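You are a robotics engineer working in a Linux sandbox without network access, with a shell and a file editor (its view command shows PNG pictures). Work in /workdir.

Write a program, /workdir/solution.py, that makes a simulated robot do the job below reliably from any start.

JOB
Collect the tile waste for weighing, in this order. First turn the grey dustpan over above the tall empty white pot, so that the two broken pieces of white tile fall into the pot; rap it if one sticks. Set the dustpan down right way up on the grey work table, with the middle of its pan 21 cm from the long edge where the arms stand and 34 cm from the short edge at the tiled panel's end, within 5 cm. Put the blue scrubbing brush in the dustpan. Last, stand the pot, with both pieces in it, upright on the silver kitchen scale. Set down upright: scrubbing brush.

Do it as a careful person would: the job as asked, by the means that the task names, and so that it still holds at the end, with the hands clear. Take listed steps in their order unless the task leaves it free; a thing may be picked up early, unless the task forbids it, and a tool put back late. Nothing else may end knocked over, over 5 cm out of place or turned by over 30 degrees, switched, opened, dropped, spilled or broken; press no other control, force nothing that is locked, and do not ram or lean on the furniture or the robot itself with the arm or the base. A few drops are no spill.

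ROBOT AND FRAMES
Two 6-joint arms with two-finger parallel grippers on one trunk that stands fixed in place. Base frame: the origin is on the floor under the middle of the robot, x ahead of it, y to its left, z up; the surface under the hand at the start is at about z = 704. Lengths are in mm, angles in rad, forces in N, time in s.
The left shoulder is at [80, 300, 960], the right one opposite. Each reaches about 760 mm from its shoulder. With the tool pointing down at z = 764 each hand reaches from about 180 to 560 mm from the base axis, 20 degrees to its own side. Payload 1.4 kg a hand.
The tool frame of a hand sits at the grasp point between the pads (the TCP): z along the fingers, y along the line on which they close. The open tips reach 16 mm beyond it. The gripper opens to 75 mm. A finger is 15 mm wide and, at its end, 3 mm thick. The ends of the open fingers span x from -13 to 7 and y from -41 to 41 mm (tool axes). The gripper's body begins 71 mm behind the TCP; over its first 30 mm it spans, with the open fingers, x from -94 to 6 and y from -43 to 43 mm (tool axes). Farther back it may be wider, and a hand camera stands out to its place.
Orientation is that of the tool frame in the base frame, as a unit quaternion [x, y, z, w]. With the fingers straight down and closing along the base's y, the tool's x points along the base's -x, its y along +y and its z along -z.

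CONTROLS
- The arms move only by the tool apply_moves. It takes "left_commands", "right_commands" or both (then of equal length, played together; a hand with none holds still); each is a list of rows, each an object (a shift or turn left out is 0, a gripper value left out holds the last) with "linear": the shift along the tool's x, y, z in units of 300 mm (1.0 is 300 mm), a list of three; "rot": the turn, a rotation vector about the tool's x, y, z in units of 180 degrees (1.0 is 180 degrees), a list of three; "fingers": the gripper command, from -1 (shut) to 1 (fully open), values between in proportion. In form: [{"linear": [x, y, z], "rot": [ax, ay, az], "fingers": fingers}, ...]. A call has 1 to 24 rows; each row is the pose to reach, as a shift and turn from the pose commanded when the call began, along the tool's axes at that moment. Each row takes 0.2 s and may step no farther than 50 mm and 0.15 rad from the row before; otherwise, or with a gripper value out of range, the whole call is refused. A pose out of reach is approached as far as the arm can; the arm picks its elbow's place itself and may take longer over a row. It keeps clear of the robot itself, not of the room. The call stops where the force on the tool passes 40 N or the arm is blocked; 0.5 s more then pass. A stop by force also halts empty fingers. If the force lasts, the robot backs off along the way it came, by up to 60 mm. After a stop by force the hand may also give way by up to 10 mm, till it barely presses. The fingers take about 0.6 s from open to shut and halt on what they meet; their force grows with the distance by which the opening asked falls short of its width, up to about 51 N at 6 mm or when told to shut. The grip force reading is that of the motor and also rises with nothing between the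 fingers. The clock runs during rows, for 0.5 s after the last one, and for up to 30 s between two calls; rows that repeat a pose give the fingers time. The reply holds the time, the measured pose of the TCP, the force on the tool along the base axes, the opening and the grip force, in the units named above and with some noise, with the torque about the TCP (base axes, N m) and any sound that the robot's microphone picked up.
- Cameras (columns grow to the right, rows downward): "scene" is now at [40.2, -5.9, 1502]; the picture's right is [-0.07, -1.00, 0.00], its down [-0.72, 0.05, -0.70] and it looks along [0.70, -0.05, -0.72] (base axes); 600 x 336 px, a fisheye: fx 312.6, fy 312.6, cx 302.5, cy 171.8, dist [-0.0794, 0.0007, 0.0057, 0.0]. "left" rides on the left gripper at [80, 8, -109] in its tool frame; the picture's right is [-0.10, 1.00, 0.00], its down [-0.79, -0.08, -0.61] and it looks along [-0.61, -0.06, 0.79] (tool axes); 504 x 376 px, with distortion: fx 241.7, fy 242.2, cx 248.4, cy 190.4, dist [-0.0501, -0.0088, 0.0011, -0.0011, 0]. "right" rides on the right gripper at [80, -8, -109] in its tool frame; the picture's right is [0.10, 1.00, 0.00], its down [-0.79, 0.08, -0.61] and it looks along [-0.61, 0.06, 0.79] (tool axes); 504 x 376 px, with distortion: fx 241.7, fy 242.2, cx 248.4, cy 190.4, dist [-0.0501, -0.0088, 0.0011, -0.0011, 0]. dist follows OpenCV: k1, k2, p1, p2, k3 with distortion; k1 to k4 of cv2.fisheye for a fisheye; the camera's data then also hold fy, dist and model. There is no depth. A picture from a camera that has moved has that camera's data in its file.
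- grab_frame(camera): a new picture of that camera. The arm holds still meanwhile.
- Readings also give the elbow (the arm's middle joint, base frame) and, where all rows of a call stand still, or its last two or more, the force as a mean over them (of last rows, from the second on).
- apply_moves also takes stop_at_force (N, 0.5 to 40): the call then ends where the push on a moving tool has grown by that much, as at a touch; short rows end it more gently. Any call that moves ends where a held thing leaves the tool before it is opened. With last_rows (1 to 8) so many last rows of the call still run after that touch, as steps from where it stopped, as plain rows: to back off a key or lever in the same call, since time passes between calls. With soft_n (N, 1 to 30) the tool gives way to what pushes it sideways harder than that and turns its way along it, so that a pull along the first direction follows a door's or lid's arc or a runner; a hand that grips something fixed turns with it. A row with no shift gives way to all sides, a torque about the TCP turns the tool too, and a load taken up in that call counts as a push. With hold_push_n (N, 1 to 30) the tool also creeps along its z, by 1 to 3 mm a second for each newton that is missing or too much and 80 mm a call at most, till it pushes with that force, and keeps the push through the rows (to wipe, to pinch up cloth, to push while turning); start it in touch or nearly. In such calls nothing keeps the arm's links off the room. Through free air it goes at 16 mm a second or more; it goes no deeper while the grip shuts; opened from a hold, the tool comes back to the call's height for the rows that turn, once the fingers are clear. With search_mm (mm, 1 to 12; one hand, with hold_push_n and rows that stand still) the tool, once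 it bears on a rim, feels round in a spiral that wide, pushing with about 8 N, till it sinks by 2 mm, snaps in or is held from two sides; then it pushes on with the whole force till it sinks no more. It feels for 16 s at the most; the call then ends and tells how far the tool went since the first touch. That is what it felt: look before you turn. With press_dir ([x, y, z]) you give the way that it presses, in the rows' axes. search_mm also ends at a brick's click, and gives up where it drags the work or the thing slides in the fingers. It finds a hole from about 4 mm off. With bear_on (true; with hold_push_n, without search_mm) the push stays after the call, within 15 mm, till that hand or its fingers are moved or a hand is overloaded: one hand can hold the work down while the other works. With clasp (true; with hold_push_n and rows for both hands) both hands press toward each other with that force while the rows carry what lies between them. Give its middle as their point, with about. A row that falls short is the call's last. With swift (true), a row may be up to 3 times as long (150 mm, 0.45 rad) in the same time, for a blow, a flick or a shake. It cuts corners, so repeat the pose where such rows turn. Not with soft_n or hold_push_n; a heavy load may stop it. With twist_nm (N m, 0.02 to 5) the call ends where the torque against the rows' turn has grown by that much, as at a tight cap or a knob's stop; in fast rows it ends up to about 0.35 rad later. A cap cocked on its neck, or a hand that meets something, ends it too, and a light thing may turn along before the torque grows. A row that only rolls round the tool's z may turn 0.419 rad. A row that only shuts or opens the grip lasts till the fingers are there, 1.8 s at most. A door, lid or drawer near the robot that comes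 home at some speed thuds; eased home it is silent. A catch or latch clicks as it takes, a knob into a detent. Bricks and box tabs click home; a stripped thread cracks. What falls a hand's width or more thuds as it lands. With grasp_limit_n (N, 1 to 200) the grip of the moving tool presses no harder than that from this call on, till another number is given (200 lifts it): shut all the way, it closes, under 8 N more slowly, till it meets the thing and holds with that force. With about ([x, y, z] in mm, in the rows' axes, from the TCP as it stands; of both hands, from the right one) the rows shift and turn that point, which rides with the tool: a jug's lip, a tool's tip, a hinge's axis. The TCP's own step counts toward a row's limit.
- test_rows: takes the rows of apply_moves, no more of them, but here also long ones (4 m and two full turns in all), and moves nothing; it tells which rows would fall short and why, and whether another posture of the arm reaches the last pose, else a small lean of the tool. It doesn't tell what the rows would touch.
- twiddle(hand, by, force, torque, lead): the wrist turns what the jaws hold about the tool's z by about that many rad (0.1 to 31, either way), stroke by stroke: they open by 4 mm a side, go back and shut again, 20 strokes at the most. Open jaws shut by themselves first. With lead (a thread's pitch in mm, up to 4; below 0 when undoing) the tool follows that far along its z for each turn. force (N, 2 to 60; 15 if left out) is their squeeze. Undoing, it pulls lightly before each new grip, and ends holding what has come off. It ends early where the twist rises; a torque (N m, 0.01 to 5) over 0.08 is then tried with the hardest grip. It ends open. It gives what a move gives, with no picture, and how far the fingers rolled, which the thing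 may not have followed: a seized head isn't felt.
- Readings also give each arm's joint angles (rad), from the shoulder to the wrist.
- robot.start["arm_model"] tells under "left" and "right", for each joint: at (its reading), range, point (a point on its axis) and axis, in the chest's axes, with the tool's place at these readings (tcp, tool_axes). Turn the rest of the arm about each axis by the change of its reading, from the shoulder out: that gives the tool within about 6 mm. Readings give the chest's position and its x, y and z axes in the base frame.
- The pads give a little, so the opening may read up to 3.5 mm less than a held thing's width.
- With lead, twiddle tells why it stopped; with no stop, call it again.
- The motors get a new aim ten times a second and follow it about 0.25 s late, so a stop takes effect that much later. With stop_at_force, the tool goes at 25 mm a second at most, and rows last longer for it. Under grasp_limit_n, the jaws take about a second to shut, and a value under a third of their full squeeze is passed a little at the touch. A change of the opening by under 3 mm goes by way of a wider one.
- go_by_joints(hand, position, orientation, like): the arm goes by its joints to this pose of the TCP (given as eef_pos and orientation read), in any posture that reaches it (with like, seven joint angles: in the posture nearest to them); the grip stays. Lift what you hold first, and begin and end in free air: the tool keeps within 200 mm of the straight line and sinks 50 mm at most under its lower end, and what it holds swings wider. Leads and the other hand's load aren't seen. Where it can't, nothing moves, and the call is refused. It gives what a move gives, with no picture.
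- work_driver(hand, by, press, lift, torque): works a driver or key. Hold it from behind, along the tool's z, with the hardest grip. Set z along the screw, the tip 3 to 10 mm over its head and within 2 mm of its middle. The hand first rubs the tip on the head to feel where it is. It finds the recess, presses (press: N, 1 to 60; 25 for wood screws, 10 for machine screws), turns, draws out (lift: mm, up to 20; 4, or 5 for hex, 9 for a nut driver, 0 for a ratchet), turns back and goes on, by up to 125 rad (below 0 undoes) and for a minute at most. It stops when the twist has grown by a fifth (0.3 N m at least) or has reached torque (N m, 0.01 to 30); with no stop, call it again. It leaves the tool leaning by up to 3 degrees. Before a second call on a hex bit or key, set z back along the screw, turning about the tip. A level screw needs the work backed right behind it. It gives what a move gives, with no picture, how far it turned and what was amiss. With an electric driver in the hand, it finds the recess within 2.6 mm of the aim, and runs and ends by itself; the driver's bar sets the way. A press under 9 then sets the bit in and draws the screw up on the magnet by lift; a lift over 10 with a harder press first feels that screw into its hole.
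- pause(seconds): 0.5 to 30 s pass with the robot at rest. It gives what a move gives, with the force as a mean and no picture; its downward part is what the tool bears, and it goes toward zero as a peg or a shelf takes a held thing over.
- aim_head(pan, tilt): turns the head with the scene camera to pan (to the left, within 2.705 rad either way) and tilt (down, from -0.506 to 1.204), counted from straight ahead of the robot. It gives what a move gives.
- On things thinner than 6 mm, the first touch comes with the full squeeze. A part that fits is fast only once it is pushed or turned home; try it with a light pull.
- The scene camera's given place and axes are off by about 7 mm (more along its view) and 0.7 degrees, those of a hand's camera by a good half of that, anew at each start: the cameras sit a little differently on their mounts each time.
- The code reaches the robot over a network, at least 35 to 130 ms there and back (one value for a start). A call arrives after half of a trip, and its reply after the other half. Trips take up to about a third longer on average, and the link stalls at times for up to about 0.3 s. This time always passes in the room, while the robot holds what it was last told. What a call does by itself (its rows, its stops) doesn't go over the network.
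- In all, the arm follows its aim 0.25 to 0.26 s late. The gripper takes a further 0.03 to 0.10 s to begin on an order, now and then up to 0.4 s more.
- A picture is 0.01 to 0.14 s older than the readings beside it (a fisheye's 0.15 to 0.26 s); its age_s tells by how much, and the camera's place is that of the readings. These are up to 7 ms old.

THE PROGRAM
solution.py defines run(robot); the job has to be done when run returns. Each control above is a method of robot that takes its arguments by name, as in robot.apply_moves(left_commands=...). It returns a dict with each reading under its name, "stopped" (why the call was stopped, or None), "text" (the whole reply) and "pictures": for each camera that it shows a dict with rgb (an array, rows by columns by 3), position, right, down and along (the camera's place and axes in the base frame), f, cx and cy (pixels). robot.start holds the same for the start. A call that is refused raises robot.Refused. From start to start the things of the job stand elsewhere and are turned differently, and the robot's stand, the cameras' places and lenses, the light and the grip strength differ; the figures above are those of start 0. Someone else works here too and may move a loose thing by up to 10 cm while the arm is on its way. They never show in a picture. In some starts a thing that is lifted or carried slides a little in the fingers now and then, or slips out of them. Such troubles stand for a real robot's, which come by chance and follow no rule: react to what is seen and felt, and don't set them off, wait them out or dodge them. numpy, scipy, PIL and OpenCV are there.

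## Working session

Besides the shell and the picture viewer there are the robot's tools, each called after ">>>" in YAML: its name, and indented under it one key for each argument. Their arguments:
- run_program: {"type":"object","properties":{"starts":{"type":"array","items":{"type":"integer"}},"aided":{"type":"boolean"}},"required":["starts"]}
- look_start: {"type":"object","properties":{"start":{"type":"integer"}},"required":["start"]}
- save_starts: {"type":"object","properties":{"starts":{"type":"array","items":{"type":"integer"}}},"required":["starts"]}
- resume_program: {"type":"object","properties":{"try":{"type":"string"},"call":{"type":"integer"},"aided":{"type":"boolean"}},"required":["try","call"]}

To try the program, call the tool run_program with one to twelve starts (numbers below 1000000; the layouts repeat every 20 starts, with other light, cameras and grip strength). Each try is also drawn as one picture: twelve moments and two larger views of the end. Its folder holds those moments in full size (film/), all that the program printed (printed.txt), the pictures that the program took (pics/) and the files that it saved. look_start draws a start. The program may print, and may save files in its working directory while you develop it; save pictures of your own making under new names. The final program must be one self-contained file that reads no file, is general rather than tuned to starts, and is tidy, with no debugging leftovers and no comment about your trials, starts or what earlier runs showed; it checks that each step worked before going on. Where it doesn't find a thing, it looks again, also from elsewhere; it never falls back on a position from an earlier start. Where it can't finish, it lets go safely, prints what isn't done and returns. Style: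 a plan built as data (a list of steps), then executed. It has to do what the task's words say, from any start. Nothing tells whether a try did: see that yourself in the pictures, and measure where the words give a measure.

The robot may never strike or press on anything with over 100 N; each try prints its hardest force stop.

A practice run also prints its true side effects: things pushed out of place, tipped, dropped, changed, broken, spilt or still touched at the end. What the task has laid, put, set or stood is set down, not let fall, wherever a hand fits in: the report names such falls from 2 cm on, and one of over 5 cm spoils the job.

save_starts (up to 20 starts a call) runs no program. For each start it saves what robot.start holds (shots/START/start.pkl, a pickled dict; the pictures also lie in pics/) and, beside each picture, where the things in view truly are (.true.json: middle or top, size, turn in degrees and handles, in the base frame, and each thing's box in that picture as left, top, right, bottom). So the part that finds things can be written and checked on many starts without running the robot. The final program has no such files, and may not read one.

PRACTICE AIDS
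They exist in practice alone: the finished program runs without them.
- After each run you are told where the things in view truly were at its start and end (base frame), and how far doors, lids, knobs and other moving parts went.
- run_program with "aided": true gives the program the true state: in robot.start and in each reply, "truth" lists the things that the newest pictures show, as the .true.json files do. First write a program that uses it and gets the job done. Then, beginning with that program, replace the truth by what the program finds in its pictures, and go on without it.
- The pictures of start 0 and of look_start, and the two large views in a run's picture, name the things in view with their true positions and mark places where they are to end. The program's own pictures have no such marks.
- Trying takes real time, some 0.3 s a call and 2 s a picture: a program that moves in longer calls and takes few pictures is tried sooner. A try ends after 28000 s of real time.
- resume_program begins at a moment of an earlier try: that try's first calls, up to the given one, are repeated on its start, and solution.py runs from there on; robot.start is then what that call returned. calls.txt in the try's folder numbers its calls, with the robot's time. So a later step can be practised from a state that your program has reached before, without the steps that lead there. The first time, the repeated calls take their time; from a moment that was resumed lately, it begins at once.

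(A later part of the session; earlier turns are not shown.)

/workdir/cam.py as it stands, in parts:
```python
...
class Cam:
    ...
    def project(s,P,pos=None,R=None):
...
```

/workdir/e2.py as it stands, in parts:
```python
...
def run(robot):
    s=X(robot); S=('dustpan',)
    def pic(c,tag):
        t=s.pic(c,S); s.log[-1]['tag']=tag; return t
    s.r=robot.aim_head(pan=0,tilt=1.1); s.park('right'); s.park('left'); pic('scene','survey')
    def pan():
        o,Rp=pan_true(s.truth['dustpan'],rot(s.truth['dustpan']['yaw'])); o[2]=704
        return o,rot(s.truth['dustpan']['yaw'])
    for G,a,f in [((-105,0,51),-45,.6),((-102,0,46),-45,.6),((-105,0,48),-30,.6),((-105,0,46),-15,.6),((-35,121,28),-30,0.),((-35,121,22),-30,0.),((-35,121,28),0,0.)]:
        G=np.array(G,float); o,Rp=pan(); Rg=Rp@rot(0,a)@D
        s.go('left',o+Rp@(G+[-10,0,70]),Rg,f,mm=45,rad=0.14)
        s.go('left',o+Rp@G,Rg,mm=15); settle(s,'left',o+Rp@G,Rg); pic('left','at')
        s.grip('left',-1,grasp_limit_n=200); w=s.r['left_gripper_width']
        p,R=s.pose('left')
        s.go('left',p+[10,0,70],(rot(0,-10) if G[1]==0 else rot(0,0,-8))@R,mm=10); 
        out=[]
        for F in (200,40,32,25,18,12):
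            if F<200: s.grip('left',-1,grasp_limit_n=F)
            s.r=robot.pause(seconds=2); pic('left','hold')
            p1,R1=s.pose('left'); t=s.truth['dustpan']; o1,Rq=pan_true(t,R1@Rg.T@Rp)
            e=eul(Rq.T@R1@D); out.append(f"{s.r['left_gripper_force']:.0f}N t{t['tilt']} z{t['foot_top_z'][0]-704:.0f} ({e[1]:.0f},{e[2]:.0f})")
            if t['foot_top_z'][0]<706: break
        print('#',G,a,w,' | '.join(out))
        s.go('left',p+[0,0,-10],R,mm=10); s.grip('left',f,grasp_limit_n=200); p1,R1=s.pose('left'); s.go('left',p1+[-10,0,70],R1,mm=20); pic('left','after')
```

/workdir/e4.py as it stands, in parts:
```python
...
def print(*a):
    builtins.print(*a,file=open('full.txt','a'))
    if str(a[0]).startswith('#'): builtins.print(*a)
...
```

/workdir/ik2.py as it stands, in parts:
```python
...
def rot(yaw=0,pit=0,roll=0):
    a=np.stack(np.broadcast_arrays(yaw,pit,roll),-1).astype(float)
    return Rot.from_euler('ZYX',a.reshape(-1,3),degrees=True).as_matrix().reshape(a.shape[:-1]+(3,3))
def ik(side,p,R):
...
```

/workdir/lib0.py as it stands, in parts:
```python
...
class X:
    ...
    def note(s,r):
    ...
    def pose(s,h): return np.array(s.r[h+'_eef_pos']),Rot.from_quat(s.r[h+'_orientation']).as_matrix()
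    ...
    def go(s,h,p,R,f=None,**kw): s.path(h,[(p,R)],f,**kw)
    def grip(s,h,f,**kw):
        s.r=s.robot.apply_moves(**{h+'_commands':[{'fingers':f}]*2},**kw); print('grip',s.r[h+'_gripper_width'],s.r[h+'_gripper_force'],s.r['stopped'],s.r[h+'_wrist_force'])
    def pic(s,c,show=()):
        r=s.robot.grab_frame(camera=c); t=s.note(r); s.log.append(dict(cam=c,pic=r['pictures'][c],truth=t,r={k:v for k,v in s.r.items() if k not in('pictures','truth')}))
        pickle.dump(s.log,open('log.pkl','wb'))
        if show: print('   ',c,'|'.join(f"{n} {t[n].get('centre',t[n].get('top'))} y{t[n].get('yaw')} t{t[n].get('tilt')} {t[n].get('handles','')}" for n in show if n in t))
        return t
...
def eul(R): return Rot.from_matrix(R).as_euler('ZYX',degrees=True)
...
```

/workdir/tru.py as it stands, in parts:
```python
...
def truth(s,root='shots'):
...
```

>>> run_program:
  starts: [5,27,21,3]
  aided: true

```text
start 5: the program ran to its end; ended at 153 s after 134 calls; force stops 0; side effects: none; picture: runs/013_start5/film.png
truly, at the start (base frame, mm): dustpan middle [442.0, 256.0, 736.0], turned 0.0 degrees; mixing pot middle [429.0, -19.0, 769.0], turned -42.0 degrees; broken tile piece middle [550.0, 213.0, 714.0], turned -90.0 degrees; broken tile piece middle [462.0, 221.0, 711.0], turned -90.0 degrees; work table front strip top [380.0, -20.0, 704.0], turned -90.0 degrees; scrubbing brush middle [503.0, 505.0, 746.0], turned 85.0 degrees; dustpan top [480.0, 256.0, 709.0], turned 0.0 degrees; kitchen scale pan top [398.0, -214.0, 722.0], turned -90.0 degrees; kitchen scale middle [380.0, -214.0, 713.0], turned -90.0 degrees; kitchen scale tare button middle [294.0, -269.0, 723.0], slid to -0.0 (shut 0.0, open 2.0); rubber mallet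 middle [600.0, -124.0, 733.0], turned -87.0 degrees; tiling sponge middle [630.0, 475.0, 727.0]; notched spreader middle [600.0, -574.0, 739.0], turned -86.0 degrees; suction lifter middle [380.0, -690.0, 760.0], turned -90.0 degrees
truly, at the end (base frame, mm): dustpan middle [459.0, 258.0, 736.0], turned -2.0 degrees; mixing pot middle [435.0, -16.0, 769.0], turned -47.0 degrees; broken tile piece middle [565.0, 212.0, 714.0], turned -92.0 degrees; broken tile piece middle [479.0, 223.0, 711.0], turned -92.0 degrees; work table front strip top [380.0, -20.0, 704.0], turned -90.0 degrees; scrubbing brush middle [509.0, 500.0, 746.0], turned 83.0 degrees; dustpan top [497.0, 256.0, 709.0], turned -2.0 degrees; kitchen scale pan top [398.0, -214.0, 722.0], turned -90.0 degrees; lifter lever middle [359.0, -690.0, 766.0], turned to 48.0 degrees (shut 48.0, open 0.0); suction lifter middle [380.0, -690.0, 760.0], turned -90.0 degrees; grout float middle [380.0, -870.0, 739.0], turned -98.0 degrees; notched spreader middle [600.0, -574.0, 739.0], turned -86.0 degrees
truly, parts that move: kitchen scale tare button slides from 0 (shut) to 2 (open) mm: -0 at the start, -0 to -0 on the way, -0 at the end; lifter lever turns from 48 (shut) to 0 (open) degrees: 48 at the start, 48 to 48 on the way, 48 at the end

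start 27: the program ran to its end; ended at 147 s after 135 calls; force stops 0; side effects: none; picture: runs/013_start27/film.png
truly, at the start (base frame, mm): dustpan middle [475.0, 100.0, 736.0], turned 0.0 degrees; mixing pot middle [436.0, -132.0, 769.0], turned 167.0 degrees; broken tile piece middle [583.0, 57.0, 714.0], turned -90.0 degrees; broken tile piece middle [495.0, 65.0, 711.0], turned -90.0 degrees; work table front strip top [380.0, -70.0, 704.0], turned -90.0 degrees; scrubbing brush middle [329.0, 386.0, 746.0], turned -167.0 degrees; dustpan top [513.0, 100.0, 709.0], turned 0.0 degrees; kitchen scale pan top [431.0, -370.0, 722.0], turned -90.0 degrees; kitchen scale middle [413.0, -370.0, 713.0], turned -90.0 degrees; kitchen scale tare button middle [327.0, -425.0, 723.0], slid to -0.0 (shut 0.0, open 2.0); rubber mallet middle [633.0, -280.0, 733.0], turned -87.0 degrees; tiling sponge middle [630.0, 425.0, 727.0]; notched spreader middle [600.0, -624.0, 739.0], turned -86.0 degrees
truly, at the end (base frame, mm): dustpan middle [484.0, 98.0, 736.0], turned 1.0 degrees; mixing pot middle [449.0, -130.0, 769.0], turned 168.0 degrees; broken tile piece middle [591.0, 57.0, 714.0], turned -89.0 degrees; broken tile piece middle [504.0, 64.0, 711.0], turned -89.0 degrees; work table front strip top [380.0, -70.0, 704.0], turned -90.0 degrees; scrubbing brush middle [331.0, 382.0, 746.0], turned -166.0 degrees; dustpan top [522.0, 99.0, 709.0], turned 1.0 degrees; kitchen scale pan top [431.0, -370.0, 722.0], turned -90.0 degrees; lifter lever middle [359.0, -740.0, 766.0], turned to 48.0 degrees (shut 48.0, open 0.0); suction lifter middle [380.0, -740.0, 760.0], turned -90.0 degrees; kitchen scale middle [413.0, -370.0, 713.0],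 turned -90.0 degrees; notched spreader middle [600.0, -624.0, 739.0], turned -86.0 degrees
truly, parts that move: kitchen scale tare button slides from 0 (shut) to 2 (open) mm: -0 at the start, -0 to -0 on the way, -0 at the end; lifter lever turns from 48 (shut) to 0 (open) degrees: 48 at the start, 48 to 48 on the way, 48 at the end

start 21: the program ran to its end; ended at 161 s after 134 calls; force stops 0; side effects: none; picture: runs/013_start21/film.png
truly, at the start (base frame, mm): dustpan middle [542.0, 70.0, 736.0], turned 0.0 degrees; mixing pot middle [516.0, -196.0, 769.0], turned -126.0 degrees; broken tile piece middle [650.0, 27.0, 714.0], turned -90.0 degrees; broken tile piece middle [562.0, 35.0, 711.0], turned -90.0 degrees; work table front strip top [480.0, -70.0, 704.0], turned -90.0 degrees; scrubbing brush middle [520.0, 443.0, 746.0], turned 116.0 degrees; dustpan top [580.0, 70.0, 709.0], turned 0.0 degrees; kitchen scale pan top [498.0, -400.0, 722.0], turned -90.0 degrees; kitchen scale middle [480.0, -400.0, 713.0], turned -90.0 degrees; kitchen scale tare button middle [394.0, -455.0, 723.0], slid to -0.0 (shut 0.0, open 2.0); rubber mallet middle [700.0, -310.0, 733.0], turned -87.0 degrees; tiling sponge middle [730.0, 425.0, 727.0]
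truly, at the end (base frame, mm): dustpan middle [566.0, 62.0, 736.0], turned 1.0 degrees; mixing pot middle [527.0, -198.0, 769.0], turned -130.0 degrees; broken tile piece middle [675.0, 22.0, 714.0], turned -88.0 degrees; broken tile piece middle [588.0, 28.0, 711.0], turned -88.0 degrees; work table front strip top [480.0, -70.0, 704.0], turned -90.0 degrees; scrubbing brush middle [526.0, 445.0, 746.0], turned 118.0 degrees; dustpan top [604.0, 63.0, 709.0], turned 1.0 degrees; kitchen scale pan top [498.0, -400.0, 722.0], turned -90.0 degrees; kitchen scale tare button middle [394.0, -455.0, 723.0], slid to -0.0 (shut 0.0, open 2.0); lifter lever middle [459.0, -740.0, 766.0], turned to 48.0 degrees (shut 48.0, open 0.0); suction lifter middle [480.0, -740.0, 760.0], turned -90.0 degrees; kitchen scale middle [480.0, -400.0, 713.0], turned -90.0 degrees
truly, parts that move: kitchen scale tare button slides from 0 (shut) to 2 (open) mm: -0 at the start, -0 to -0 on the way, -0 at the end; lifter lever turns from 48 (shut) to 0 (open) degrees: 48 at the start, 48 to 48 on the way, 48 at the end
# dustpan ['t24.6 z180 [ 1. -1. -1.] tilt9 foot170 w2.9'] [('tri', [662.0, 24.0, 771.0]), ('quad', [575.0, 30.0, 781.0]), ('dustpan', [557.0, 67.0, 804.0])]

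start 3: the program ran to its end; ended at 151 s after 135 calls; force stops 0; side effects: none; picture: runs/013_start3/film.png
truly, at the start (base frame, mm): dustpan middle [542.0, 15.0, 736.0], turned 0.0 degrees; mixing pot middle [500.0, -222.0, 769.0], turned 32.0 degrees; broken tile piece middle [650.0, -28.0, 714.0], turned -90.0 degrees; broken tile piece middle [562.0, -20.0, 711.0], turned -90.0 degrees; work table front strip top [480.0, -120.0, 704.0], turned -90.0 degrees; scrubbing brush middle [478.0, 392.0, 746.0], turned -26.0 degrees; dustpan top [580.0, 15.0, 709.0], turned 0.0 degrees; kitchen scale pan top [498.0, -455.0, 722.0], turned -90.0 degrees; kitchen scale middle [480.0, -455.0, 713.0], turned -90.0 degrees; kitchen scale tare button middle [394.0, -510.0, 723.0], slid to -0.0 (shut 0.0, open 2.0); tiling sponge middle [730.0, 375.0, 727.0]; rubber mallet middle [700.0, -365.0, 733.0], turned -87.0 degrees
truly, at the end (base frame, mm): dustpan middle [552.0, 17.0, 736.0], turned 3.0 degrees; mixing pot middle [509.0, -225.0, 769.0], turned 25.0 degrees; broken tile piece middle [662.0, -18.0, 714.0], turned -87.0 degrees; broken tile piece middle [579.0, -15.0, 711.0], turned -86.0 degrees; work table front strip top [480.0, -120.0, 704.0], turned -90.0 degrees; scrubbing brush middle [479.0, 392.0, 746.0], turned -22.0 degrees; dustpan top [590.0, 19.0, 709.0], turned 3.0 degrees; kitchen scale pan top [498.0, -455.0, 722.0], turned -90.0 degrees; kitchen scale tare button middle [394.0, -510.0, 723.0], slid to -0.0 (shut 0.0, open 2.0); kitchen scale middle [480.0, -455.0, 713.0], turned -90.0 degrees; lifter lever middle [459.0, -790.0, 766.0], turned to 48.0 degrees (shut 48.0, open 0.0); suction lifter middle [480.0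, -790.0, 760.0], turned -90.0 degrees
truly, parts that move: kitchen scale tare button slides from 0 (shut) to 2 (open) mm: -0 at the start, -0 to -0 on the way, -0 at the end; lifter lever turns from 48 (shut) to 0 (open) degrees: 48 at the start, 48 to 48 on the way, 48 at the end
```

```bash
cd /workdir && cat > s8.py <<'EOF'
from ik2 import *
np.set_printoptions(precision=1,suppress=True,linewidth=200)
P=np.array([118,-118,12.]); ys=np.arange(-140,60,5)
def table(G,Rg,dist):
    pot=np.array([60+dist,300,839.]); ph=np.arange(30,131,10)
    print('roll   ',' '.join('%8d'%p for p in ph))
    for th in (0,15,25,35,45,60):
        R=rot(ys[:,None],th,ph[None,:]); q,m=ik(1,pot+R@(G-P),R@Rg)
        print('pitch%3d'%th,' '.join('%4d/%3d'%(ys[b],100*m[b,j]) if m[b,j]>0 else '       .' for j,b in enumerate(m.argmax(0))))
for name,G,Rg in [('left -45',(-35,121,22),rot(0,-45)@D),('left -35',(-35,121,22),rot(0,-35)@D),('back A 0',(-79,60,22),rot(90,0)@D),('back A -15',(-79,60,22),rot(90,-15)@D)]:
    for d in (680,520): print(name,d); table(np.array(G),Rg,d)
EOF
python3 s8.py
```

```text
left -45 680
roll          30       40       50       60       70       80       90      100      110      120      130
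pitch  0    5/129    0/121  -10/117  -10/105  -10/ 91  -10/ 73  -35/ 48  -75/ 51  -30/  8        .        .
pitch 15   15/ 46        .        .  -15/ 19  -25/ 69  -10/ 72   -5/ 56    0/ 32  -90/ 20  -80/ 18        .
pitch 25        .        .        .        .        .  -35/ 37  -20/ 41  -10/ 30    0/ 11 -100/  2  -85/  6
pitch 35        .        .        .        .        .        .  -40/ 17  -25/ 15  -15/  5        .        .
pitch 45        .        .        .        .        .        .        .        .        .        .        .
pitch 60        .        .        .        .        .        .        .        .        .        . -110/  3
left -45 520
roll          30       40       50       60       70       80       90      100      110      120      130
pitch  0  -15/113  -20/105  -20/ 96  -25/ 86   -5/ 73  -10/ 63  -15/ 48  -55/ 30        .        .        .
pitch 15    0/ 91  -10/ 95  -10/103  -10/102  -10/ 86  -10/ 70  -10/ 56   -5/ 34  -85/ 23  -65/  3        .
pitch 25    0/ 52  -10/ 55  -25/ 69  -20/ 84  -10/ 85  -10/ 71  -10/ 59   -5/ 41    0/ 20  -90/  2        .
pitch 35        .        .        .  -45/ 26  -25/ 65  -15/ 69  -10/ 62   -5/ 47    0/ 34   10/ 17   20/  4
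pitch 45        .        .        .        .  -50/ 24  -30/ 42  -20/ 44  -10/ 45    0/ 41    5/ 31   10/ 11
pitch 60        .        .        .        .        .        .  -45/  5  -30/ 12  -20/ 10 -115/ 14 -105/ 20
left -35 680
roll          30       40       50       60       70       80       90      100      110      120      130
pitch  0    5/ 98    0/ 99  -10/100  -15/102  -20/ 87  -20/ 71  -35/ 48  -85/ 53 -105/  7        .        .
pitch 15        .        .        .        .  -35/ 47  -15/ 65  -15/ 48    0/ 21  -95/ 34  -70/  8        .
pitch 25        .        .        .        .        .  -45/ 33  -25/ 36  -10/ 25 -110/  1  -95/ 17        .
pitch 35        .        .        .        .        .        .  -40/ 14  -25/ 11        .        .  -95/  1
pitch 45        .        .        .        .        .        .        .        .        .        .        .
pitch 60        .        .        .        .        .        .        .        .        .        .        .
left -35 520
roll          30       40       50       60       70       80       90      100      110      120      130
pitch  0  -15/119  -15/115  -20/104  -20/ 93  -15/ 81  -20/ 66  -25/ 48  -55/ 28        .        .        .
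pitch 15   -5/ 69  -20/ 77  -25/ 92  -15/ 94  -20/ 83  -20/ 68  -20/ 48  -10/ 20  -80/ 23        .        .
pitch 25    5/ 22  -10/ 25  -25/ 52  -25/ 77  -20/ 81  -20/ 67  -15/ 49  -10/ 31 -105/  5  -85/  4        .
pitch 35        .        .        .  -60/ 31  -30/ 62  -20/ 66  -15/ 51  -10/ 36    0/ 17        .        .
pitch 45        .        .        .        .  -50/ 30  -35/ 38  -20/ 47  -10/ 41   -5/ 29    5/ 17 -100/  0
pitch 60        .        .        .        .        .  -55/  4  -40/ 10  -30/  8  -20/  4 -120/  4 -110/  7
back A 0 680
roll          30       40       50       60       70       80       90      100      110      120      130
pitch  0    5/  0  -10/  3  -20/ 49  -35/ 84  -50/106  -65/118  -90/ 96 -100/ 73 -110/ 50 -110/ 17        .
pitch 15        .        .        .        .  -45/ 52  -60/103  -85/105 -105/ 82 -115/ 52 -115/ 17        .
pitch 25        .        .        .        .        .  -65/ 77  -85/110 -105/ 82 -120/ 51 -120/ 21        .
pitch 35        .        .        .        .        .  -85/ 57  -80/108 -110/ 85 -110/ 44  -75/  7        .
pitch 45        .        .        .        .        . -105/ 63  -95/106  -60/ 88  -40/ 56  -20/ 31  -15/ 10
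pitch 60        .        .        . -140/ 50 -140/ 84 -115/ 98  -90/101  -70/ 96  -50/ 82  -35/ 65  -25/ 50
back A 0 520
roll          30       40       50       60       70       80       90      100      110      120      130
pitch  0  -25/ 71  -40/ 91  -50/117  -65/138  -80/130  -90/107 -100/ 76 -120/ 41        .        .        .
pitch 15  -20/  5  -40/ 41  -50/ 84  -65/117  -80/139  -90/118 -100/ 85 -115/ 43        .        .        .
pitch 25        .        .  -55/ 41  -65/ 99  -80/133  -95/123 -105/ 91  -75/ 53  -75/ 12        .        .
pitch 35        .        . -125/ 14  -95/ 89  -90/129 -105/124 -105/ 93  -80/ 61  -75/ 26        .        .
pitch 45        . -140/ 41 -140/ 86 -125/112 -100/128  -85/120  -70/ 94  -85/ 66  -80/ 36  -70/  2        .
pitch 60 -140/ 75 -135/ 96 -120/103 -105/106 -100/105  -90/104  -75/ 91  -60/ 69  -85/ 47  -75/ 24        .
back A -15 680
roll          30       40       50       60       70       80       90      100      110      120      130
pitch  0  -15/ 41  -20/ 69  -35/ 84  -50/106  -65/106  -85/ 89  -95/ 63 -105/ 45 -105/ 12        .        .
pitch 15        .        .        .  -40/ 63  -55/ 98  -85/ 96 -100/ 73 -110/ 46 -110/ 13        .        .
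pitch 25        .        .        .        .  -55/ 72  -80/101 -105/ 78 -115/ 47 -115/ 15        .        .
pitch 35        .        .        .        .  -75/ 39  -75/ 95 -110/ 81 -120/ 42 -120/ 13        .        .
pitch 45        .        .        .        . -100/ 35  -90/ 89  -55/ 85  -30/ 58  -20/ 35  -15/ 15  -10/  1
pitch 60        .        .        . -140/ 62 -130/ 86 -115/103  -75/ 93  -55/ 80  -35/ 66  -25/ 53  -15/ 39
back A -15 520
roll          30       40       50       60       70       80       90      100      110      120      130
pitch  0  -40/113  -50/127  -65/140  -85/122  -95/ 97 -110/ 70 -130/ 39 -130/  2        .        .        .
pitch 15  -40/ 72  -50/101  -65/122  -80/132  -95/105 -110/ 75 -110/ 30        .        .        .        .
pitch 25        .  -45/ 73  -65/106  -80/133 -100/110 -110/ 78  -80/ 39  -75/  0        .        .        .
pitch 35        .  -80/ 27  -80/ 92  -85/128 -105/111 -110/ 81  -80/ 48  -75/ 15        .        .        .
pitch 45 -140/ 34 -140/ 80 -135/107  -95/128  -75/109  -60/ 83  -80/ 55  -75/ 27        .        .        .
pitch 60 -135/ 94 -120/100 -100/107  -90/106  -85/102  -65/ 86  -50/ 65  -50/ 42  -55/ 21  -40/  1        .
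```

```bash
cd /workdir && python3 - <<'EOF'
s=open('e2.py').read()
s=s.replace("[((-105,0,51),-45,.6),((-102,0,46),-45,.6),((-105,0,48),-30,.6),((-105,0,46),-15,.6),((-35,121,28),-30,0.),((-35,121,22),-30,0.),((-35,121,28),0,0.)]","[((-79,55,24),0,0.2),((-79,55,24),-15,0.2),((-79,45,22),-25,0.2)]")
s=s.replace("Rg=Rp@rot(0,a)@D","Rg=Rp@rot(90,a)@D").replace("(rot(0,-10) if G[1]==0 else rot(0,0,-8))@R","rot(0,-10)@R").replace("e=eul(Rq.T@R1@D)","e=eul(Rq.T@R1@D)").replace("G+[-10,0,70]","G+[0,0,70]").replace("p1+[-10,0,70]","p1+[0,0,70]")
open('e5.py','w').write(s)
EOF
cat lib0.py e5.py > solution.py
```

```text
(no output)
```

>>> run_program:
  starts: [0]
  aided: true

```text
start 0: the program ran to its end; ended at 99 s after 79 calls; force stops 0; side effects: none; picture: runs/014_start0/film.png
truly, at the start (base frame, mm): dustpan middle [442.0, 205.0, 736.0], turned 0.0 degrees; mixing pot middle [442.0, -35.0, 769.0], turned -3.0 degrees; broken tile piece middle [550.0, 162.0, 714.0], turned -90.0 degrees; broken tile piece middle [462.0, 170.0, 711.0], turned -90.0 degrees; work table front strip top [380.0, -20.0, 704.0], turned -90.0 degrees; scrubbing brush middle [342.0, 474.0, 746.0], turned -160.0 degrees; dustpan top [480.0, 205.0, 709.0], turned 0.0 degrees; kitchen scale pan top [398.0, -265.0, 722.0], turned -90.0 degrees; kitchen scale middle [380.0, -265.0, 713.0], turned -90.0 degrees; kitchen scale tare button middle [294.0, -320.0, 723.0], slid to -0.0 (shut 0.0, open 2.0); rubber mallet middle [600.0, -175.0, 733.0], turned -87.0 degrees; tiling sponge middle [630.0, 475.0, 727.0]; notched spreader middle [600.0, -574.0, 739.0], turned -86.0 degrees; suction lifter middle [380.0, -690.0, 760.0], turned -90.0 degrees
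truly, at the end (base frame, mm): dustpan middle [476.0, 186.0, 736.0], turned -3.0 degrees; mixing pot middle [442.0, -35.0, 769.0], turned -3.0 degrees; broken tile piece middle [560.0, 104.0, 712.0], turned -96.0 degrees; broken tile piece middle [493.0, 148.0, 711.0], turned -93.0 degrees; work table front strip top [380.0, -20.0, 704.0], turned -90.0 degrees; scrubbing brush middle [342.0, 474.0, 746.0], turned -160.0 degrees; dustpan top [514.0, 184.0, 709.0], turned -3.0 degrees; kitchen scale pan top [398.0, -265.0, 722.0], turned -90.0 degrees; lifter lever middle [359.0, -690.0, 766.0], turned to 48.0 degrees (shut 48.0, open 0.0); tiling sponge middle [630.0, 475.0, 727.0]; suction lifter middle [380.0, -690.0, 760.0], turned -90.0 degrees; grout float middle [380.0, -870.0, 739.0], turned -98.0 degrees
truly, parts that move: kitchen scale tare button slides from 0 (shut) to 2 (open) mm: -0 at the start, -0 to -0 on the way, -0 at the end; lifter lever turns from 48 (shut) to 0 (open) degrees: 48 at the start, 48 to 48 on the way, 48 at the end
# [-79.  55.  24.] 0 2.8 51N t4 z41 (1,-2) | 50N t4 z41 (1,-2) | 32N t4 z41 (1,-2) | 26N t5 z34 (2,-3) | 21N t14 z6 (12,-3) | 14N t14 z10 (12,-6)
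# [-79.  55.  24.] -15 2.8 51N t4 z39 (-14,-3) | 51N t4 z39 (-14,-3) | 31N t4 z39 (-14,-3) | 26N t7 z24 (-10,-2) | 21N t17 z-7 (0,-3)
# [-79.  45.  22.] -25 2.6 51N t3 z42 (-26,-2) | 51N t3 z42 (-26,-2) | 31N t3 z42 (-26,-2) | 26N t3 z41 (-26,-3) | 21N t17 z-6 (-10,-2)
```

```bash
cd /workdir && sed -n 1,20p runs/011_start5/calls.txt | cut -c1-150; cat > e6.py <<'EOF'
import builtins
def print(*a):
    builtins.print(*a,file=open('full.txt','a'))
    if str(a[0]).startswith('#'): builtins.print(*a)
def run(robot):
    s=X(robot); s.pic('left'); h='left'
    def rel():
        s.note(s.r); p1,R1=s.pose(h); t=s.truth['dustpan']
        return np.r_[np.array(t['centre'])-p1,np.array(t['handles'][0])-p1,t['tilt'],s.r['left_gripper_width'],s.r['time_s']]
    for k in range(10):
        s.r=robot.pause(seconds=0.5); print('# still',rel())
    p,R=s.pose(h)
    for k in range(8):
        s.go(h,p+[0,0,25*(k+1)],R,mm=25); print('# up',rel())
EOF
cat lib0.py e6.py > solution.py
```

```text
1 1.3 s aim_head
2 3.9 s apply_moves
3 6.4 s apply_moves
4 6.6 s grab_frame
5 9.2 s apply_moves
6 9.2 s grab_frame
7 11.0 s apply_moves
8 11.8 s apply_moves
9 12.6 s apply_moves
10 13.3 s apply_moves
11 13.4 s grab_frame
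12 14.6 s apply_moves
13 16.0 s apply_moves
14 16.1 s grab_frame
15 17.9 s apply_moves
16 17.9 s grab_frame
17 18.7 s apply_moves
18 18.8 s grab_frame
19 19.8 s apply_moves
20 19.9 s grab_frame
```

>>> resume_program:
  try: "011_start5"
  call: 14
  aided: true

```text
start 5: the program ran to its end; ended at 34 s after 19 calls; force stops 0; side effects: dustpan was dropped, not set down; picture: runs/015_start5/film.png
truly, at the start (base frame, mm): dustpan middle [442.0, 256.0, 736.0], turned 0.0 degrees; mixing pot middle [429.0, -19.0, 769.0], turned -42.0 degrees; broken tile piece middle [550.0, 213.0, 714.0], turned -90.0 degrees; broken tile piece middle [462.0, 221.0, 711.0], turned -90.0 degrees; work table front strip top [380.0, -20.0, 704.0], turned -90.0 degrees; scrubbing brush middle [503.0, 505.0, 746.0], turned 85.0 degrees; dustpan top [480.0, 256.0, 709.0], turned 0.0 degrees; kitchen scale pan top [398.0, -214.0, 722.0], turned -90.0 degrees; kitchen scale middle [380.0, -214.0, 713.0], turned -90.0 degrees; kitchen scale tare button middle [294.0, -269.0, 723.0], slid to -0.0 (shut 0.0, open 2.0); rubber mallet middle [600.0, -124.0, 733.0], turned -87.0 degrees; tiling sponge middle [630.0, 475.0, 727.0]; notched spreader middle [600.0, -574.0, 739.0], turned -86.0 degrees; suction lifter middle [380.0, -690.0, 760.0], turned -90.0 degrees
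truly, at the end (base frame, mm): dustpan middle [421.0, 304.0, 736.0], turned -1.0 degrees; mixing pot middle [429.0, -19.0, 769.0], turned -42.0 degrees; broken tile piece middle [531.0, 229.0, 714.0], turned -92.0 degrees; broken tile piece middle [449.0, 244.0, 711.0], turned -92.0 degrees; work table front strip top [380.0, -20.0, 704.0], turned -90.0 degrees; scrubbing brush middle [504.0, 549.0, 746.0], turned 90.0 degrees; dustpan top [459.0, 304.0, 709.0], turned -1.0 degrees; kitchen scale pan top [398.0, -214.0, 722.0], turned -90.0 degrees; lifter lever middle [359.0, -690.0, 766.0], turned to 48.0 degrees (shut 48.0, open 0.0); suction lifter middle [380.0, -690.0, 760.0], turned -90.0 degrees; tiling sponge middle [620.0, 469.0, 728.0]; grout float middle [380.0, -870.0, 739.0], turned -98.0 degrees; notched spreader middle [600.0, -574.0, 739.0], turned -86.0 degrees
truly, parts that move: kitchen scale tare button slides from 0 (shut) to 2 (open) mm: -0 at the start, -0 to -0 on the way, -0 at the end; lifter lever turns from 48 (shut) to 0 (open) degrees: 48 at the start, 48 to 48 on the way, 48 at the end
# still [  -5.2 -117.6   16.4 -121.2 -114.6   42.4    7.     2.8   17.2]
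# still [  -4.3 -117.6   16.3 -121.3 -114.6   42.3    7.     2.8   18.2]
# still [  -4.3 -117.7   16.2 -121.3 -114.7   42.2    7.     2.8   19.3]
# still [  -4.4 -117.7   16.1 -121.4 -114.7   42.1    7.     2.8   20.4]
# still [  -4.5 -117.8   16.1 -121.5 -114.8   42.1    7.     2.8   21.5]
# still [  -4.5 -117.8   16.  -121.5 -114.8   42.     7.     2.8   22.5]
# still [  -4.6 -117.8   15.9 -121.6 -114.8   41.9    7.     2.8   23.6]
# still [  -4.6 -118.    15.9 -121.6 -115.    41.9    7.     2.8   24.7]
# still [  -4.6 -118.    15.8 -121.6 -114.    41.8    7.     2.8   25.8]
# still [  -4.7 -118.    15.7 -121.7 -114.    41.7    7.     2.8   26.8]
# up [  -5.  -117.3   16.2 -122.  -114.3   43.2    7.     2.8   27.6]
# up [  -4.5 -117.7   16.5 -121.5 -113.7   42.5    7.     2.8   28.6]
# up [ -20.1  -80.5 -108.6 -139.1  -77.5  -93.6    3.    18.    29.6]
# up [ -24.4  -76.4 -140.8 -142.4  -75.4 -123.8    0.     0.    30.8]
# up [ -16.2  -78.6 -150.8 -134.2  -77.6 -133.8    0.     0.    31.5]
# up [ -18.2  -80.2 -183.6 -136.2  -79.2 -166.6    0.     0.    32.5]
# up [ -18.3  -79.4 -208.6 -136.3  -78.4 -191.6    0.     0.    33.3]
# up [ -18.5  -80.6 -233.2 -136.5  -79.6 -216.2    0.     0.    34.1]
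```

```bash
cd /workdir && python3 - <<'EOF'
s=open('e6.py').read()
s=s.replace("for k in range(10):","for k in range(0):").replace("for k in range(8):","for k in range(24):").replace("25*(k+1)","6*(k+1)").replace("print('# up',rel())","b=rel(); print('# up' if k==0 or np.abs(b-a)[:8].max()>1.6 else 'up',6*k+6,b,s.r['left_gripper_force'],s.r['left_eef_pos'][2]); a=b")
open('e6.py','w').write(s)
EOF
cat lib0.py e6.py > solution.py
```

```text
(no output)
```

>>> resume_program:
  try: "011_start5"
  call: 14
  aided: true

```text
start 5: the program ran to its end; ended at 35 s after 25 calls; force stops 0; side effects: dustpan was dropped, not set down; picture: runs/016_start5/film.png
truly, at the start (base frame, mm): dustpan middle [442.0, 256.0, 736.0], turned 0.0 degrees; mixing pot middle [429.0, -19.0, 769.0], turned -42.0 degrees; broken tile piece middle [550.0, 213.0, 714.0], turned -90.0 degrees; broken tile piece middle [462.0, 221.0, 711.0], turned -90.0 degrees; work table front strip top [380.0, -20.0, 704.0], turned -90.0 degrees; scrubbing brush middle [503.0, 505.0, 746.0], turned 85.0 degrees; dustpan top [480.0, 256.0, 709.0], turned 0.0 degrees; kitchen scale pan top [398.0, -214.0, 722.0], turned -90.0 degrees; kitchen scale middle [380.0, -214.0, 713.0], turned -90.0 degrees; kitchen scale tare button middle [294.0, -269.0, 723.0], slid to -0.0 (shut 0.0, open 2.0); rubber mallet middle [600.0, -124.0, 733.0], turned -87.0 degrees; tiling sponge middle [630.0, 475.0, 727.0]; notched spreader middle [600.0, -574.0, 739.0], turned -86.0 degrees; suction lifter middle [380.0, -690.0, 760.0], turned -90.0 degrees
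truly, at the end (base frame, mm): dustpan middle [422.0, 303.0, 736.0], turned -2.0 degrees; mixing pot middle [429.0, -19.0, 769.0], turned -42.0 degrees; broken tile piece middle [533.0, 227.0, 714.0], turned -92.0 degrees; broken tile piece middle [455.0, 237.0, 711.0], turned -95.0 degrees; work table front strip top [380.0, -20.0, 704.0], turned -90.0 degrees; scrubbing brush middle [503.0, 508.0, 746.0], turned 85.0 degrees; dustpan top [460.0, 302.0, 709.0], turned -2.0 degrees; kitchen scale pan top [398.0, -214.0, 722.0], turned -90.0 degrees; lifter lever middle [359.0, -690.0, 766.0], turned to 48.0 degrees (shut 48.0, open 0.0); tiling sponge middle [627.0, 469.0, 727.0]; suction lifter middle [380.0, -690.0, 760.0], turned -90.0 degrees; grout float middle [380.0, -870.0, 739.0], turned -98.0 degrees; notched spreader middle [600.0, -574.0, 739.0], turned -86.0 degrees
truly, parts that move: kitchen scale tare button slides from 0 (shut) to 2 (open) mm: -0 at the start, -0 to -0 on the way, -0 at the end; lifter lever turns from 48 (shut) to 0 (open) degrees: 48 at the start, 48 to 48 on the way, 48 at the end
# up 6 [  -4.9 -118.    15.7 -121.9 -114.    42.7    7.     2.9   16.9] 57.0 773.3
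# up 18 [  -4.5 -117.5   16.  -122.5 -113.5   40.     6.     2.9   18.5] 57.2 789.0
# up 24 [  -4.3 -117.3   16.8 -121.3 -113.3   43.8    7.     2.9   19.3] 57.1 791.2
# up 30 [  -4.7 -117.8   15.7 -121.7 -113.8   41.7    7.     2.9   20.1] 57.2 798.3
# up 54 [  -4.7 -116.4   15.5 -121.7 -113.4   41.5    6.     2.9   23.2] 57.0 824.5
# up 66 [  -4.1 -118.2   15.7 -121.1 -114.2   42.7    7.     2.9   24.8] 56.8 834.3
# up 72 [ -20.8  -78.6 -109.6 -138.8  -75.6  -92.6    0.     5.9   25.5] 0.1 845.6
# up 78 [ -24.3  -78.3 -117.8 -142.3  -75.3 -100.8    0.     0.    26.7] 43.7 853.8
# up 84 [ -15.2  -79.7 -114.9 -133.2  -76.7  -97.9    0.     0.    27.4] 43.7 850.9
# up 90 [ -14.2  -80.6 -118.3 -132.2  -77.6 -101.3    0.     0.    28.2] 43.3 854.3
# up 96 [ -16.5  -80.7 -128.2 -134.5  -77.7 -111.2    0.     0.    29. ] 44.1 864.2
# up 102 [ -15.9  -80.5 -134.5 -133.9  -77.5 -117.5    0.     0.    29.8] 44.0 870.5
# up 108 [ -16.2  -81.3 -141.1 -134.2  -78.3 -124.1    0.     0.    30.7] 43.5 877.1
# up 114 [ -16.6  -80.4 -146.5 -134.6  -77.4 -129.5    0.     0.    31.5] 43.5 882.5
# up 120 [ -15.5  -81.  -153.1 -133.5  -78.  -136.1    0.     0.    32.3] 43.8 889.1
# up 126 [ -16.3  -80.1 -157.  -134.3  -77.1 -140.     0.     0.    33. ] 43.8 893.0
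# up 132 [ -17.3  -80.2 -165.6 -135.3  -77.2 -148.6    0.     0.    33.8] 43.7 901.6
# up 138 [ -16.4  -80.4 -171.5 -134.4  -77.4 -154.5    0.     0.    34.6] 43.9 907.5
# up 144 [ -15.1  -80.7 -175.8 -133.1  -77.7 -158.8    0.     0.    35.4] 43.6 911.8
```

```bash
cd /workdir && python3 - <<'EOF'
s=open('e6.py').read()
s=s.replace("    for k in range(0):","    p,R=s.pose(h); s.go(h,p+[0,0,-7],R); s.go(h,p+[0,0,-7],R); print('#',s.pose(h)[0]); s.grip(h,-1); s.go(h,p+[10,0,60],rot(0,0,-8)@R,mm=20)\n    for k in range(0):").replace("range(24)","range(18)").replace("6*(k+1)","8*(k+1)").replace("6*k+6","8*k+8").replace(">1.6",">2.5")
open('e7.py','w').write(s)
EOF
cat lib0.py e7.py > solution.py
```

```text
(no output)
```

>>> resume_program:
  try: "011_start5"
  call: 10
  aided: true

```text
start 5: the program ran to its end; ended at 32 s after 23 calls; force stops 0; side effects: dustpan was dropped, not set down; picture: runs/017_start5/film.png
truly, at the start (base frame, mm): dustpan middle [442.0, 256.0, 736.0], turned 0.0 degrees; mixing pot middle [429.0, -19.0, 769.0], turned -42.0 degrees; broken tile piece middle [550.0, 213.0, 714.0], turned -90.0 degrees; broken tile piece middle [462.0, 221.0, 711.0], turned -90.0 degrees; work table front strip top [380.0, -20.0, 704.0], turned -90.0 degrees; scrubbing brush middle [503.0, 505.0, 746.0], turned 85.0 degrees; dustpan top [480.0, 256.0, 709.0], turned 0.0 degrees; kitchen scale pan top [398.0, -214.0, 722.0], turned -90.0 degrees; kitchen scale middle [380.0, -214.0, 713.0], turned -90.0 degrees; kitchen scale tare button middle [294.0, -269.0, 723.0], slid to -0.0 (shut 0.0, open 2.0); rubber mallet middle [600.0, -124.0, 733.0], turned -87.0 degrees; tiling sponge middle [630.0, 475.0, 727.0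]; notched spreader middle [600.0, -574.0, 739.0], turned -86.0 degrees; suction lifter middle [380.0, -690.0, 760.0], turned -90.0 degrees
truly, at the end (base frame, mm): dustpan middle [423.0, 297.0, 736.0], turned -1.0 degrees; mixing pot middle [429.0, -19.0, 769.0], turned -42.0 degrees; broken tile piece middle [536.0, 222.0, 714.0], turned -96.0 degrees; broken tile piece middle [455.0, 231.0, 711.0], turned -95.0 degrees; work table front strip top [380.0, -20.0, 704.0], turned -90.0 degrees; scrubbing brush middle [503.0, 505.0, 746.0], turned 85.0 degrees; dustpan top [461.0, 297.0, 709.0], turned -1.0 degrees; kitchen scale pan top [398.0, -214.0, 722.0], turned -90.0 degrees; lifter lever middle [359.0, -690.0, 766.0], turned to 48.0 degrees (shut 48.0, open 0.0); tiling sponge middle [630.0, 475.0, 727.0]; suction lifter middle [380.0, -690.0, 760.0], turned -90.0 degrees; grout float middle [380.0, -870.0, 739.0], turned -98.0 degrees; notched spreader middle [600.0, -574.0, 739.0], turned -86.0 degrees
truly, parts that move: kitchen scale tare button slides from 0 (shut) to 2 (open) mm: -0 at the start, -0 to -0 on the way, -0 at the end; lifter lever turns from 48 (shut) to 0 (open) degrees: 48 at the start, 48 to 48 on the way, 48 at the end
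# [446.3 377.2 720.9]
# up 8 [  -4.9 -117.4   23.6 -121.9 -114.4   49.6    7.     2.7   18.3] 56.5 775.4
# up 48 [  -5.3 -116.7   24.  -122.3 -112.7   50.     7.     2.7   22.2] 56.9 816.0
# up 64 [ -14.2 -104.3  -53.6 -132.2 -108.3  -32.6   20.    19.6   24. ] 0.1 835.6
# up 72 [ -27.6  -81.9 -116.5 -146.6  -79.9  -99.5    0.     0.    25.1] 43.6 852.5
# up 80 [ -19.9  -83.4 -113.9 -138.9  -81.4  -96.9    0.     0.    25.9] 44.0 849.9
# up 88 [ -12.7  -81.6 -115.7 -131.7  -79.6  -98.7    0.     0.    26.7] 43.9 851.7
# up 96 [ -16.2  -84.6 -129.7 -135.2  -82.6 -112.7    0.     0.    27.5] 44.1 865.7
# up 104 [ -16.9  -83.  -137.6 -135.9  -81.  -120.6    0.     0.    28.4] 43.8 873.6
# up 112 [ -16.7  -83.3 -145.7 -135.7  -81.3 -128.7    0.     0.    29.2] 43.6 881.7
# up 120 [ -17.1  -83.  -152.9 -136.1  -81.  -135.9    0.     0.    30. ] 43.3 888.9
# up 128 [ -18.4  -83.3 -162.5 -137.4  -81.3 -145.5    0.     0.    30.8] 43.5 898.5
# up 136 [ -16.   -83.3 -168.8 -135.   -81.3 -151.8    0.     0.    31.6] 43.9 904.8
# up 144 [ -16.9  -83.  -177.  -135.9  -81.  -160.     0.     0.    32.4] 43.9 913.0
```

```bash
cd /workdir && cat > s9.py <<'EOF'
from ik2 import *
np.set_printoptions(precision=2,suppress=True,linewidth=200)
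P=np.array([152,-120,8.]); ys=np.arange(-70,40,2)
keys=np.array([(-8,10,50),(-8,35,45),(-3,55,40),(5,70,32),(15,75,18),(24,77,8),(32,80,3),(36,90,3),(38,105,8),(38,118,15)],float)
for a in (-40,-45):
  G=np.array([-32,121,23.]); Rg=rot(0,a)@D
  for d in (480,540,600,640,680):
    pot=np.array([60+d,300,834.])
    R=rot(ys[:,None],keys[None,:,0],keys[None,:,1]); q,m=ik(1,pot+keys[:,2,None]*[0,0,1]+R@(G-P),R@Rg)
    b=m[:,:8].min(1).argmax()
    print(a,d,'fixed',ys[b],m[b],'\n        free',ys[m.argmax(0)],m.max(0))
EOF
python3 s9.py
```

```text
-40 480 fixed -16 [ 0.9   0.85  0.76  0.83  0.79  0.74  0.69  0.59  0.27 -0.08] 
        free [ -8 -24 -28 -14 -16 -16 -18 -16 -10   0] [0.95 1.   0.86 0.84 0.79 0.74 0.7  0.59 0.39 0.18]
-40 540 fixed -14 [ 0.98  0.98  0.91  0.89  0.77  0.73  0.69  0.58  0.24 -0.11] 
        free [ -6 -20 -22 -14 -16 -16 -16 -14  -6   4] [1.07 1.11 0.96 0.89 0.79 0.75 0.7  0.58 0.38 0.19]
-40 600 fixed -20 [ 0.95  1.16  1.01  0.82  0.72  0.67  0.45  0.43  0.12 -0.17] 
        free [ -4 -16 -12 -14 -14 -14 -24 -18  -6   4] [1.17 1.21 1.1  0.9  0.79 0.75 0.54 0.46 0.34 0.1 ]
-40 640 fixed -24 [ 0.17  1.13  0.98  0.78  0.66  0.6  -0.08  0.22  0.06 -0.2 ] 
        free [  0 -12 -12 -14 -14 -20 -36 -26 -12  -2] [ 1.26  1.29  1.12  0.89  0.8   0.63  0.37  0.33  0.21 -0.04]
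-40 680 fixed -26 [-0.34  0.84  0.97  0.76  0.64  0.16 -0.32 -0.19  0.03 -0.22] 
        free [  2  -6 -12 -14 -14 -38 -58 -38 -20  -6] [ 1.34  1.39  1.13  0.89  0.76  0.43 -0.06  0.18  0.09 -0.06]
-45 480 fixed -12 [0.85 0.72 0.68 0.79 0.8  0.76 0.73 0.63 0.37 0.05] 
        free [ -8 -24 -28 -10 -14 -14 -14 -12  -8   0] [0.89 0.95 0.83 0.81 0.8  0.78 0.74 0.63 0.45 0.27]
-45 540 fixed -10 [0.95 0.84 0.82 0.88 0.78 0.75 0.72 0.63 0.33 0.01] 
        free [ -6 -22 -24 -12 -12 -12 -12 -10  -4   4] [0.99 1.08 0.93 0.89 0.82 0.79 0.75 0.63 0.45 0.28]
-45 600 fixed -18 [ 0.91  1.19  1.01  0.82  0.72  0.67  0.49  0.45  0.17 -0.1 ] 
        free [ -4 -18 -14 -10 -12 -10 -20 -16  -6   4] [1.11 1.19 1.04 0.9  0.8  0.77 0.56 0.48 0.36 0.19]
-45 640 fixed -26 [ 0.08  1.11  0.94  0.74  0.62  0.56 -0.01  0.33  0.06 -0.17] 
        free [ -2 -14  -8 -10 -10 -18 -34 -26 -12  -2] [1.18 1.26 1.14 0.9  0.81 0.66 0.39 0.33 0.23 0.05]
-45 680 fixed -26 [-0.24  0.93  0.96  0.74  0.62  0.36 -0.27 -0.17  0.05 -0.18] 
        free [  2  -8  -8 -10 -10 -34 -54 -38 -20  -6] [ 1.28  1.33  1.14  0.91  0.81  0.46 -0.09  0.18  0.11 -0.04]
```

```bash
cd /workdir && for r in 012_start3 012_start21 012_start22 012_start24 013_start3 013_start21 013_start5 013_start27; do echo $r $(grep '^grip' runs/$r/full.txt | awk '{print $2}' | tr '\n' ' ') $(grep '^right to' runs/$r/full.txt | tail -8 | head -1 | sed 's/.*F /F /'); done; python3 - <<'EOF'
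import pickle,cv2,numpy as np
ims=[]
for r in ('013_start3','012_start22'):
    L=pickle.load(open(f'runs/{r}/log.pkl','rb'))
    for e in L:
        if e.get('tag') in('dustpan at','scrubbing brush at','mixing pot at'): ims.append(e['pic']['rgb'][::-1,::-1,::-1])
cv2.imwrite('pics/a.png',np.vstack([np.hstack(ims[:3]),np.hstack(ims[3:6])]))
EOF
```

```text
012_start3 2.4 37.8 25.4 71.1 3.1 48.8 F [-6.9, 1.6, -2.2] [-0.06, -0.04, -0.12] w 2.9 []
012_start21 2.8 37.7 25.4 71.6 3.8 48.7 F [4.6, 1.3, 1.1] [-0.09, 0.06, -0.08] w 3.2 []
012_start22 2.6 38.0 25.4 71.6 3.4 49.3 F [6.9, 0.3, -0.1] [-0.1, 0.05, 0.0] w 3.4 []
012_start24 2.4 37.8 25.4 71.3 4.4 48.3 F [4.8, 2.1, -1.1] [-0.08, 0.03, -0.05] w 4.2 []
013_start3 2.9 37.7 24.6 71.3 4.4 48.8 F [5.0, 0.5, -1.5] [-0.13, 0.06, 0.01] w 4.3 []
013_start21 2.9 37.6 25.3 71.3 4.5 49.1 F [-5.4, 0.6, -1.3] [-0.03, -0.06, -0.05] w 4.7 []
013_start5 2.8 37.7 25.2 71.5 3.5 48.8 F [4.8, 3.0, -0.5] [-0.06, 0.08, -0.05] w 3.0 []
013_start27 2.9 37.6 24.7 71.3 4.8 48.9 F [2.6, 1.3, 0.6] [-0.1, 0.08, -0.11] w 4.2 []
```

View /workdir/pics/a.png

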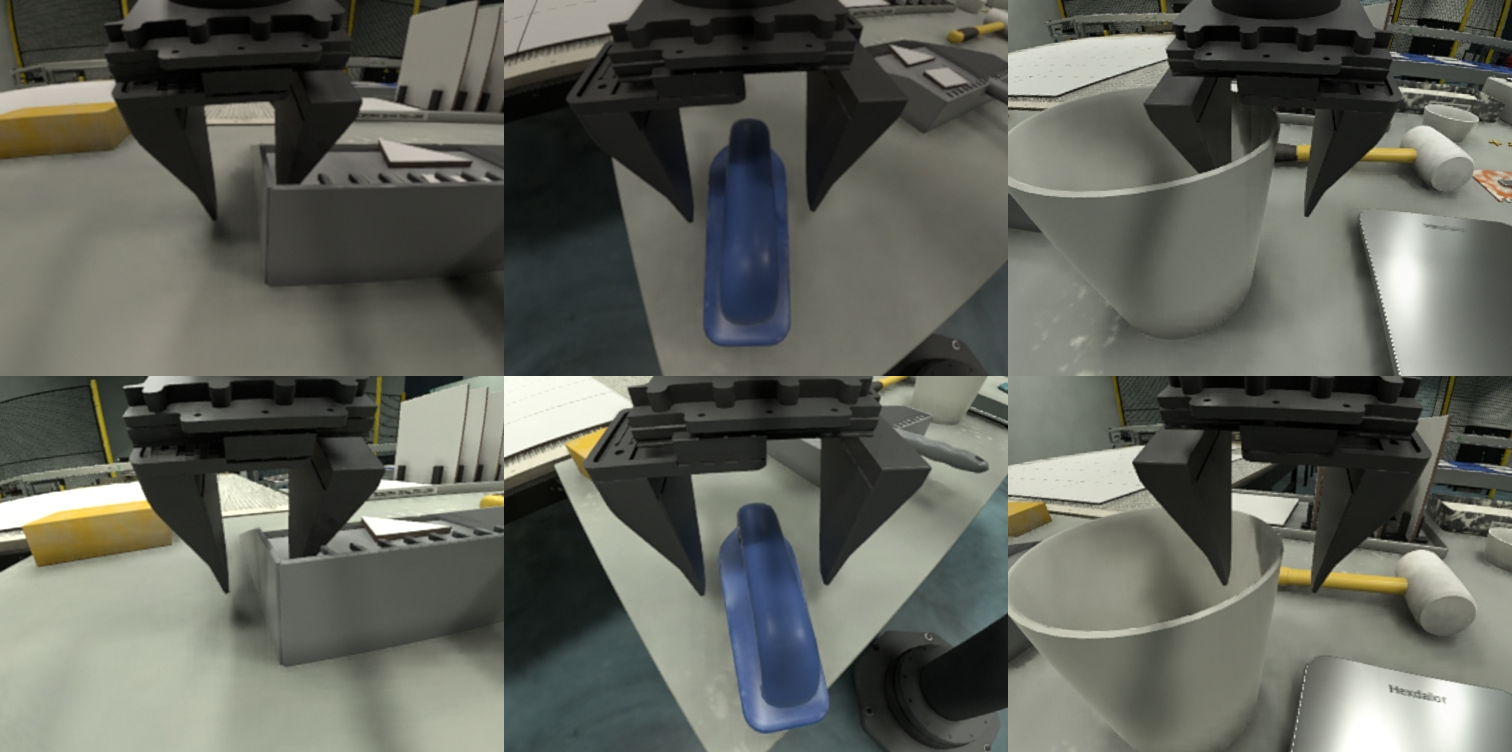

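```bash
cd /workdir && cat > data.py <<'EOF'
import pickle,glob
def logs(pats):
    for pat in pats:
        for r in sorted(glob.glob('runs/'+pat)):
            try: L=pickle.load(open(r+'/log.pkl','rb'))
            except Exception: continue
            known={}
            for i,e in enumerate(L):
                known={**known,**e['truth']}; e['known']=known; e['id']=r[5:]+':%d'%i; yield e
EOF
python3 - <<'EOF'
import numpy as np,cv2
from data import logs
from cam import Cam
ims=[]
for e in logs(['009_start1','009_start2','009_start8','012_start24','012_start26','009_start19']):
    if e.get('tag')!='survey': continue
    c=Cam(e['pic']); X,Y=np.meshgrid(np.arange(850,150,-2.),np.arange(750,-750,-2.),indexing='ij')
    uv=c.project(np.stack([X,Y,0*X+704],-1)).astype('f4'); ims.append(cv2.remap(c.rgb[:,:,::-1],uv[...,0],uv[...,1],cv2.INTER_CUBIC))
cv2.imwrite('pics/a.png',np.vstack([np.hstack(ims[i:i+2]) for i in (0,2,4)]))
EOF
```

```text
(no output)
```

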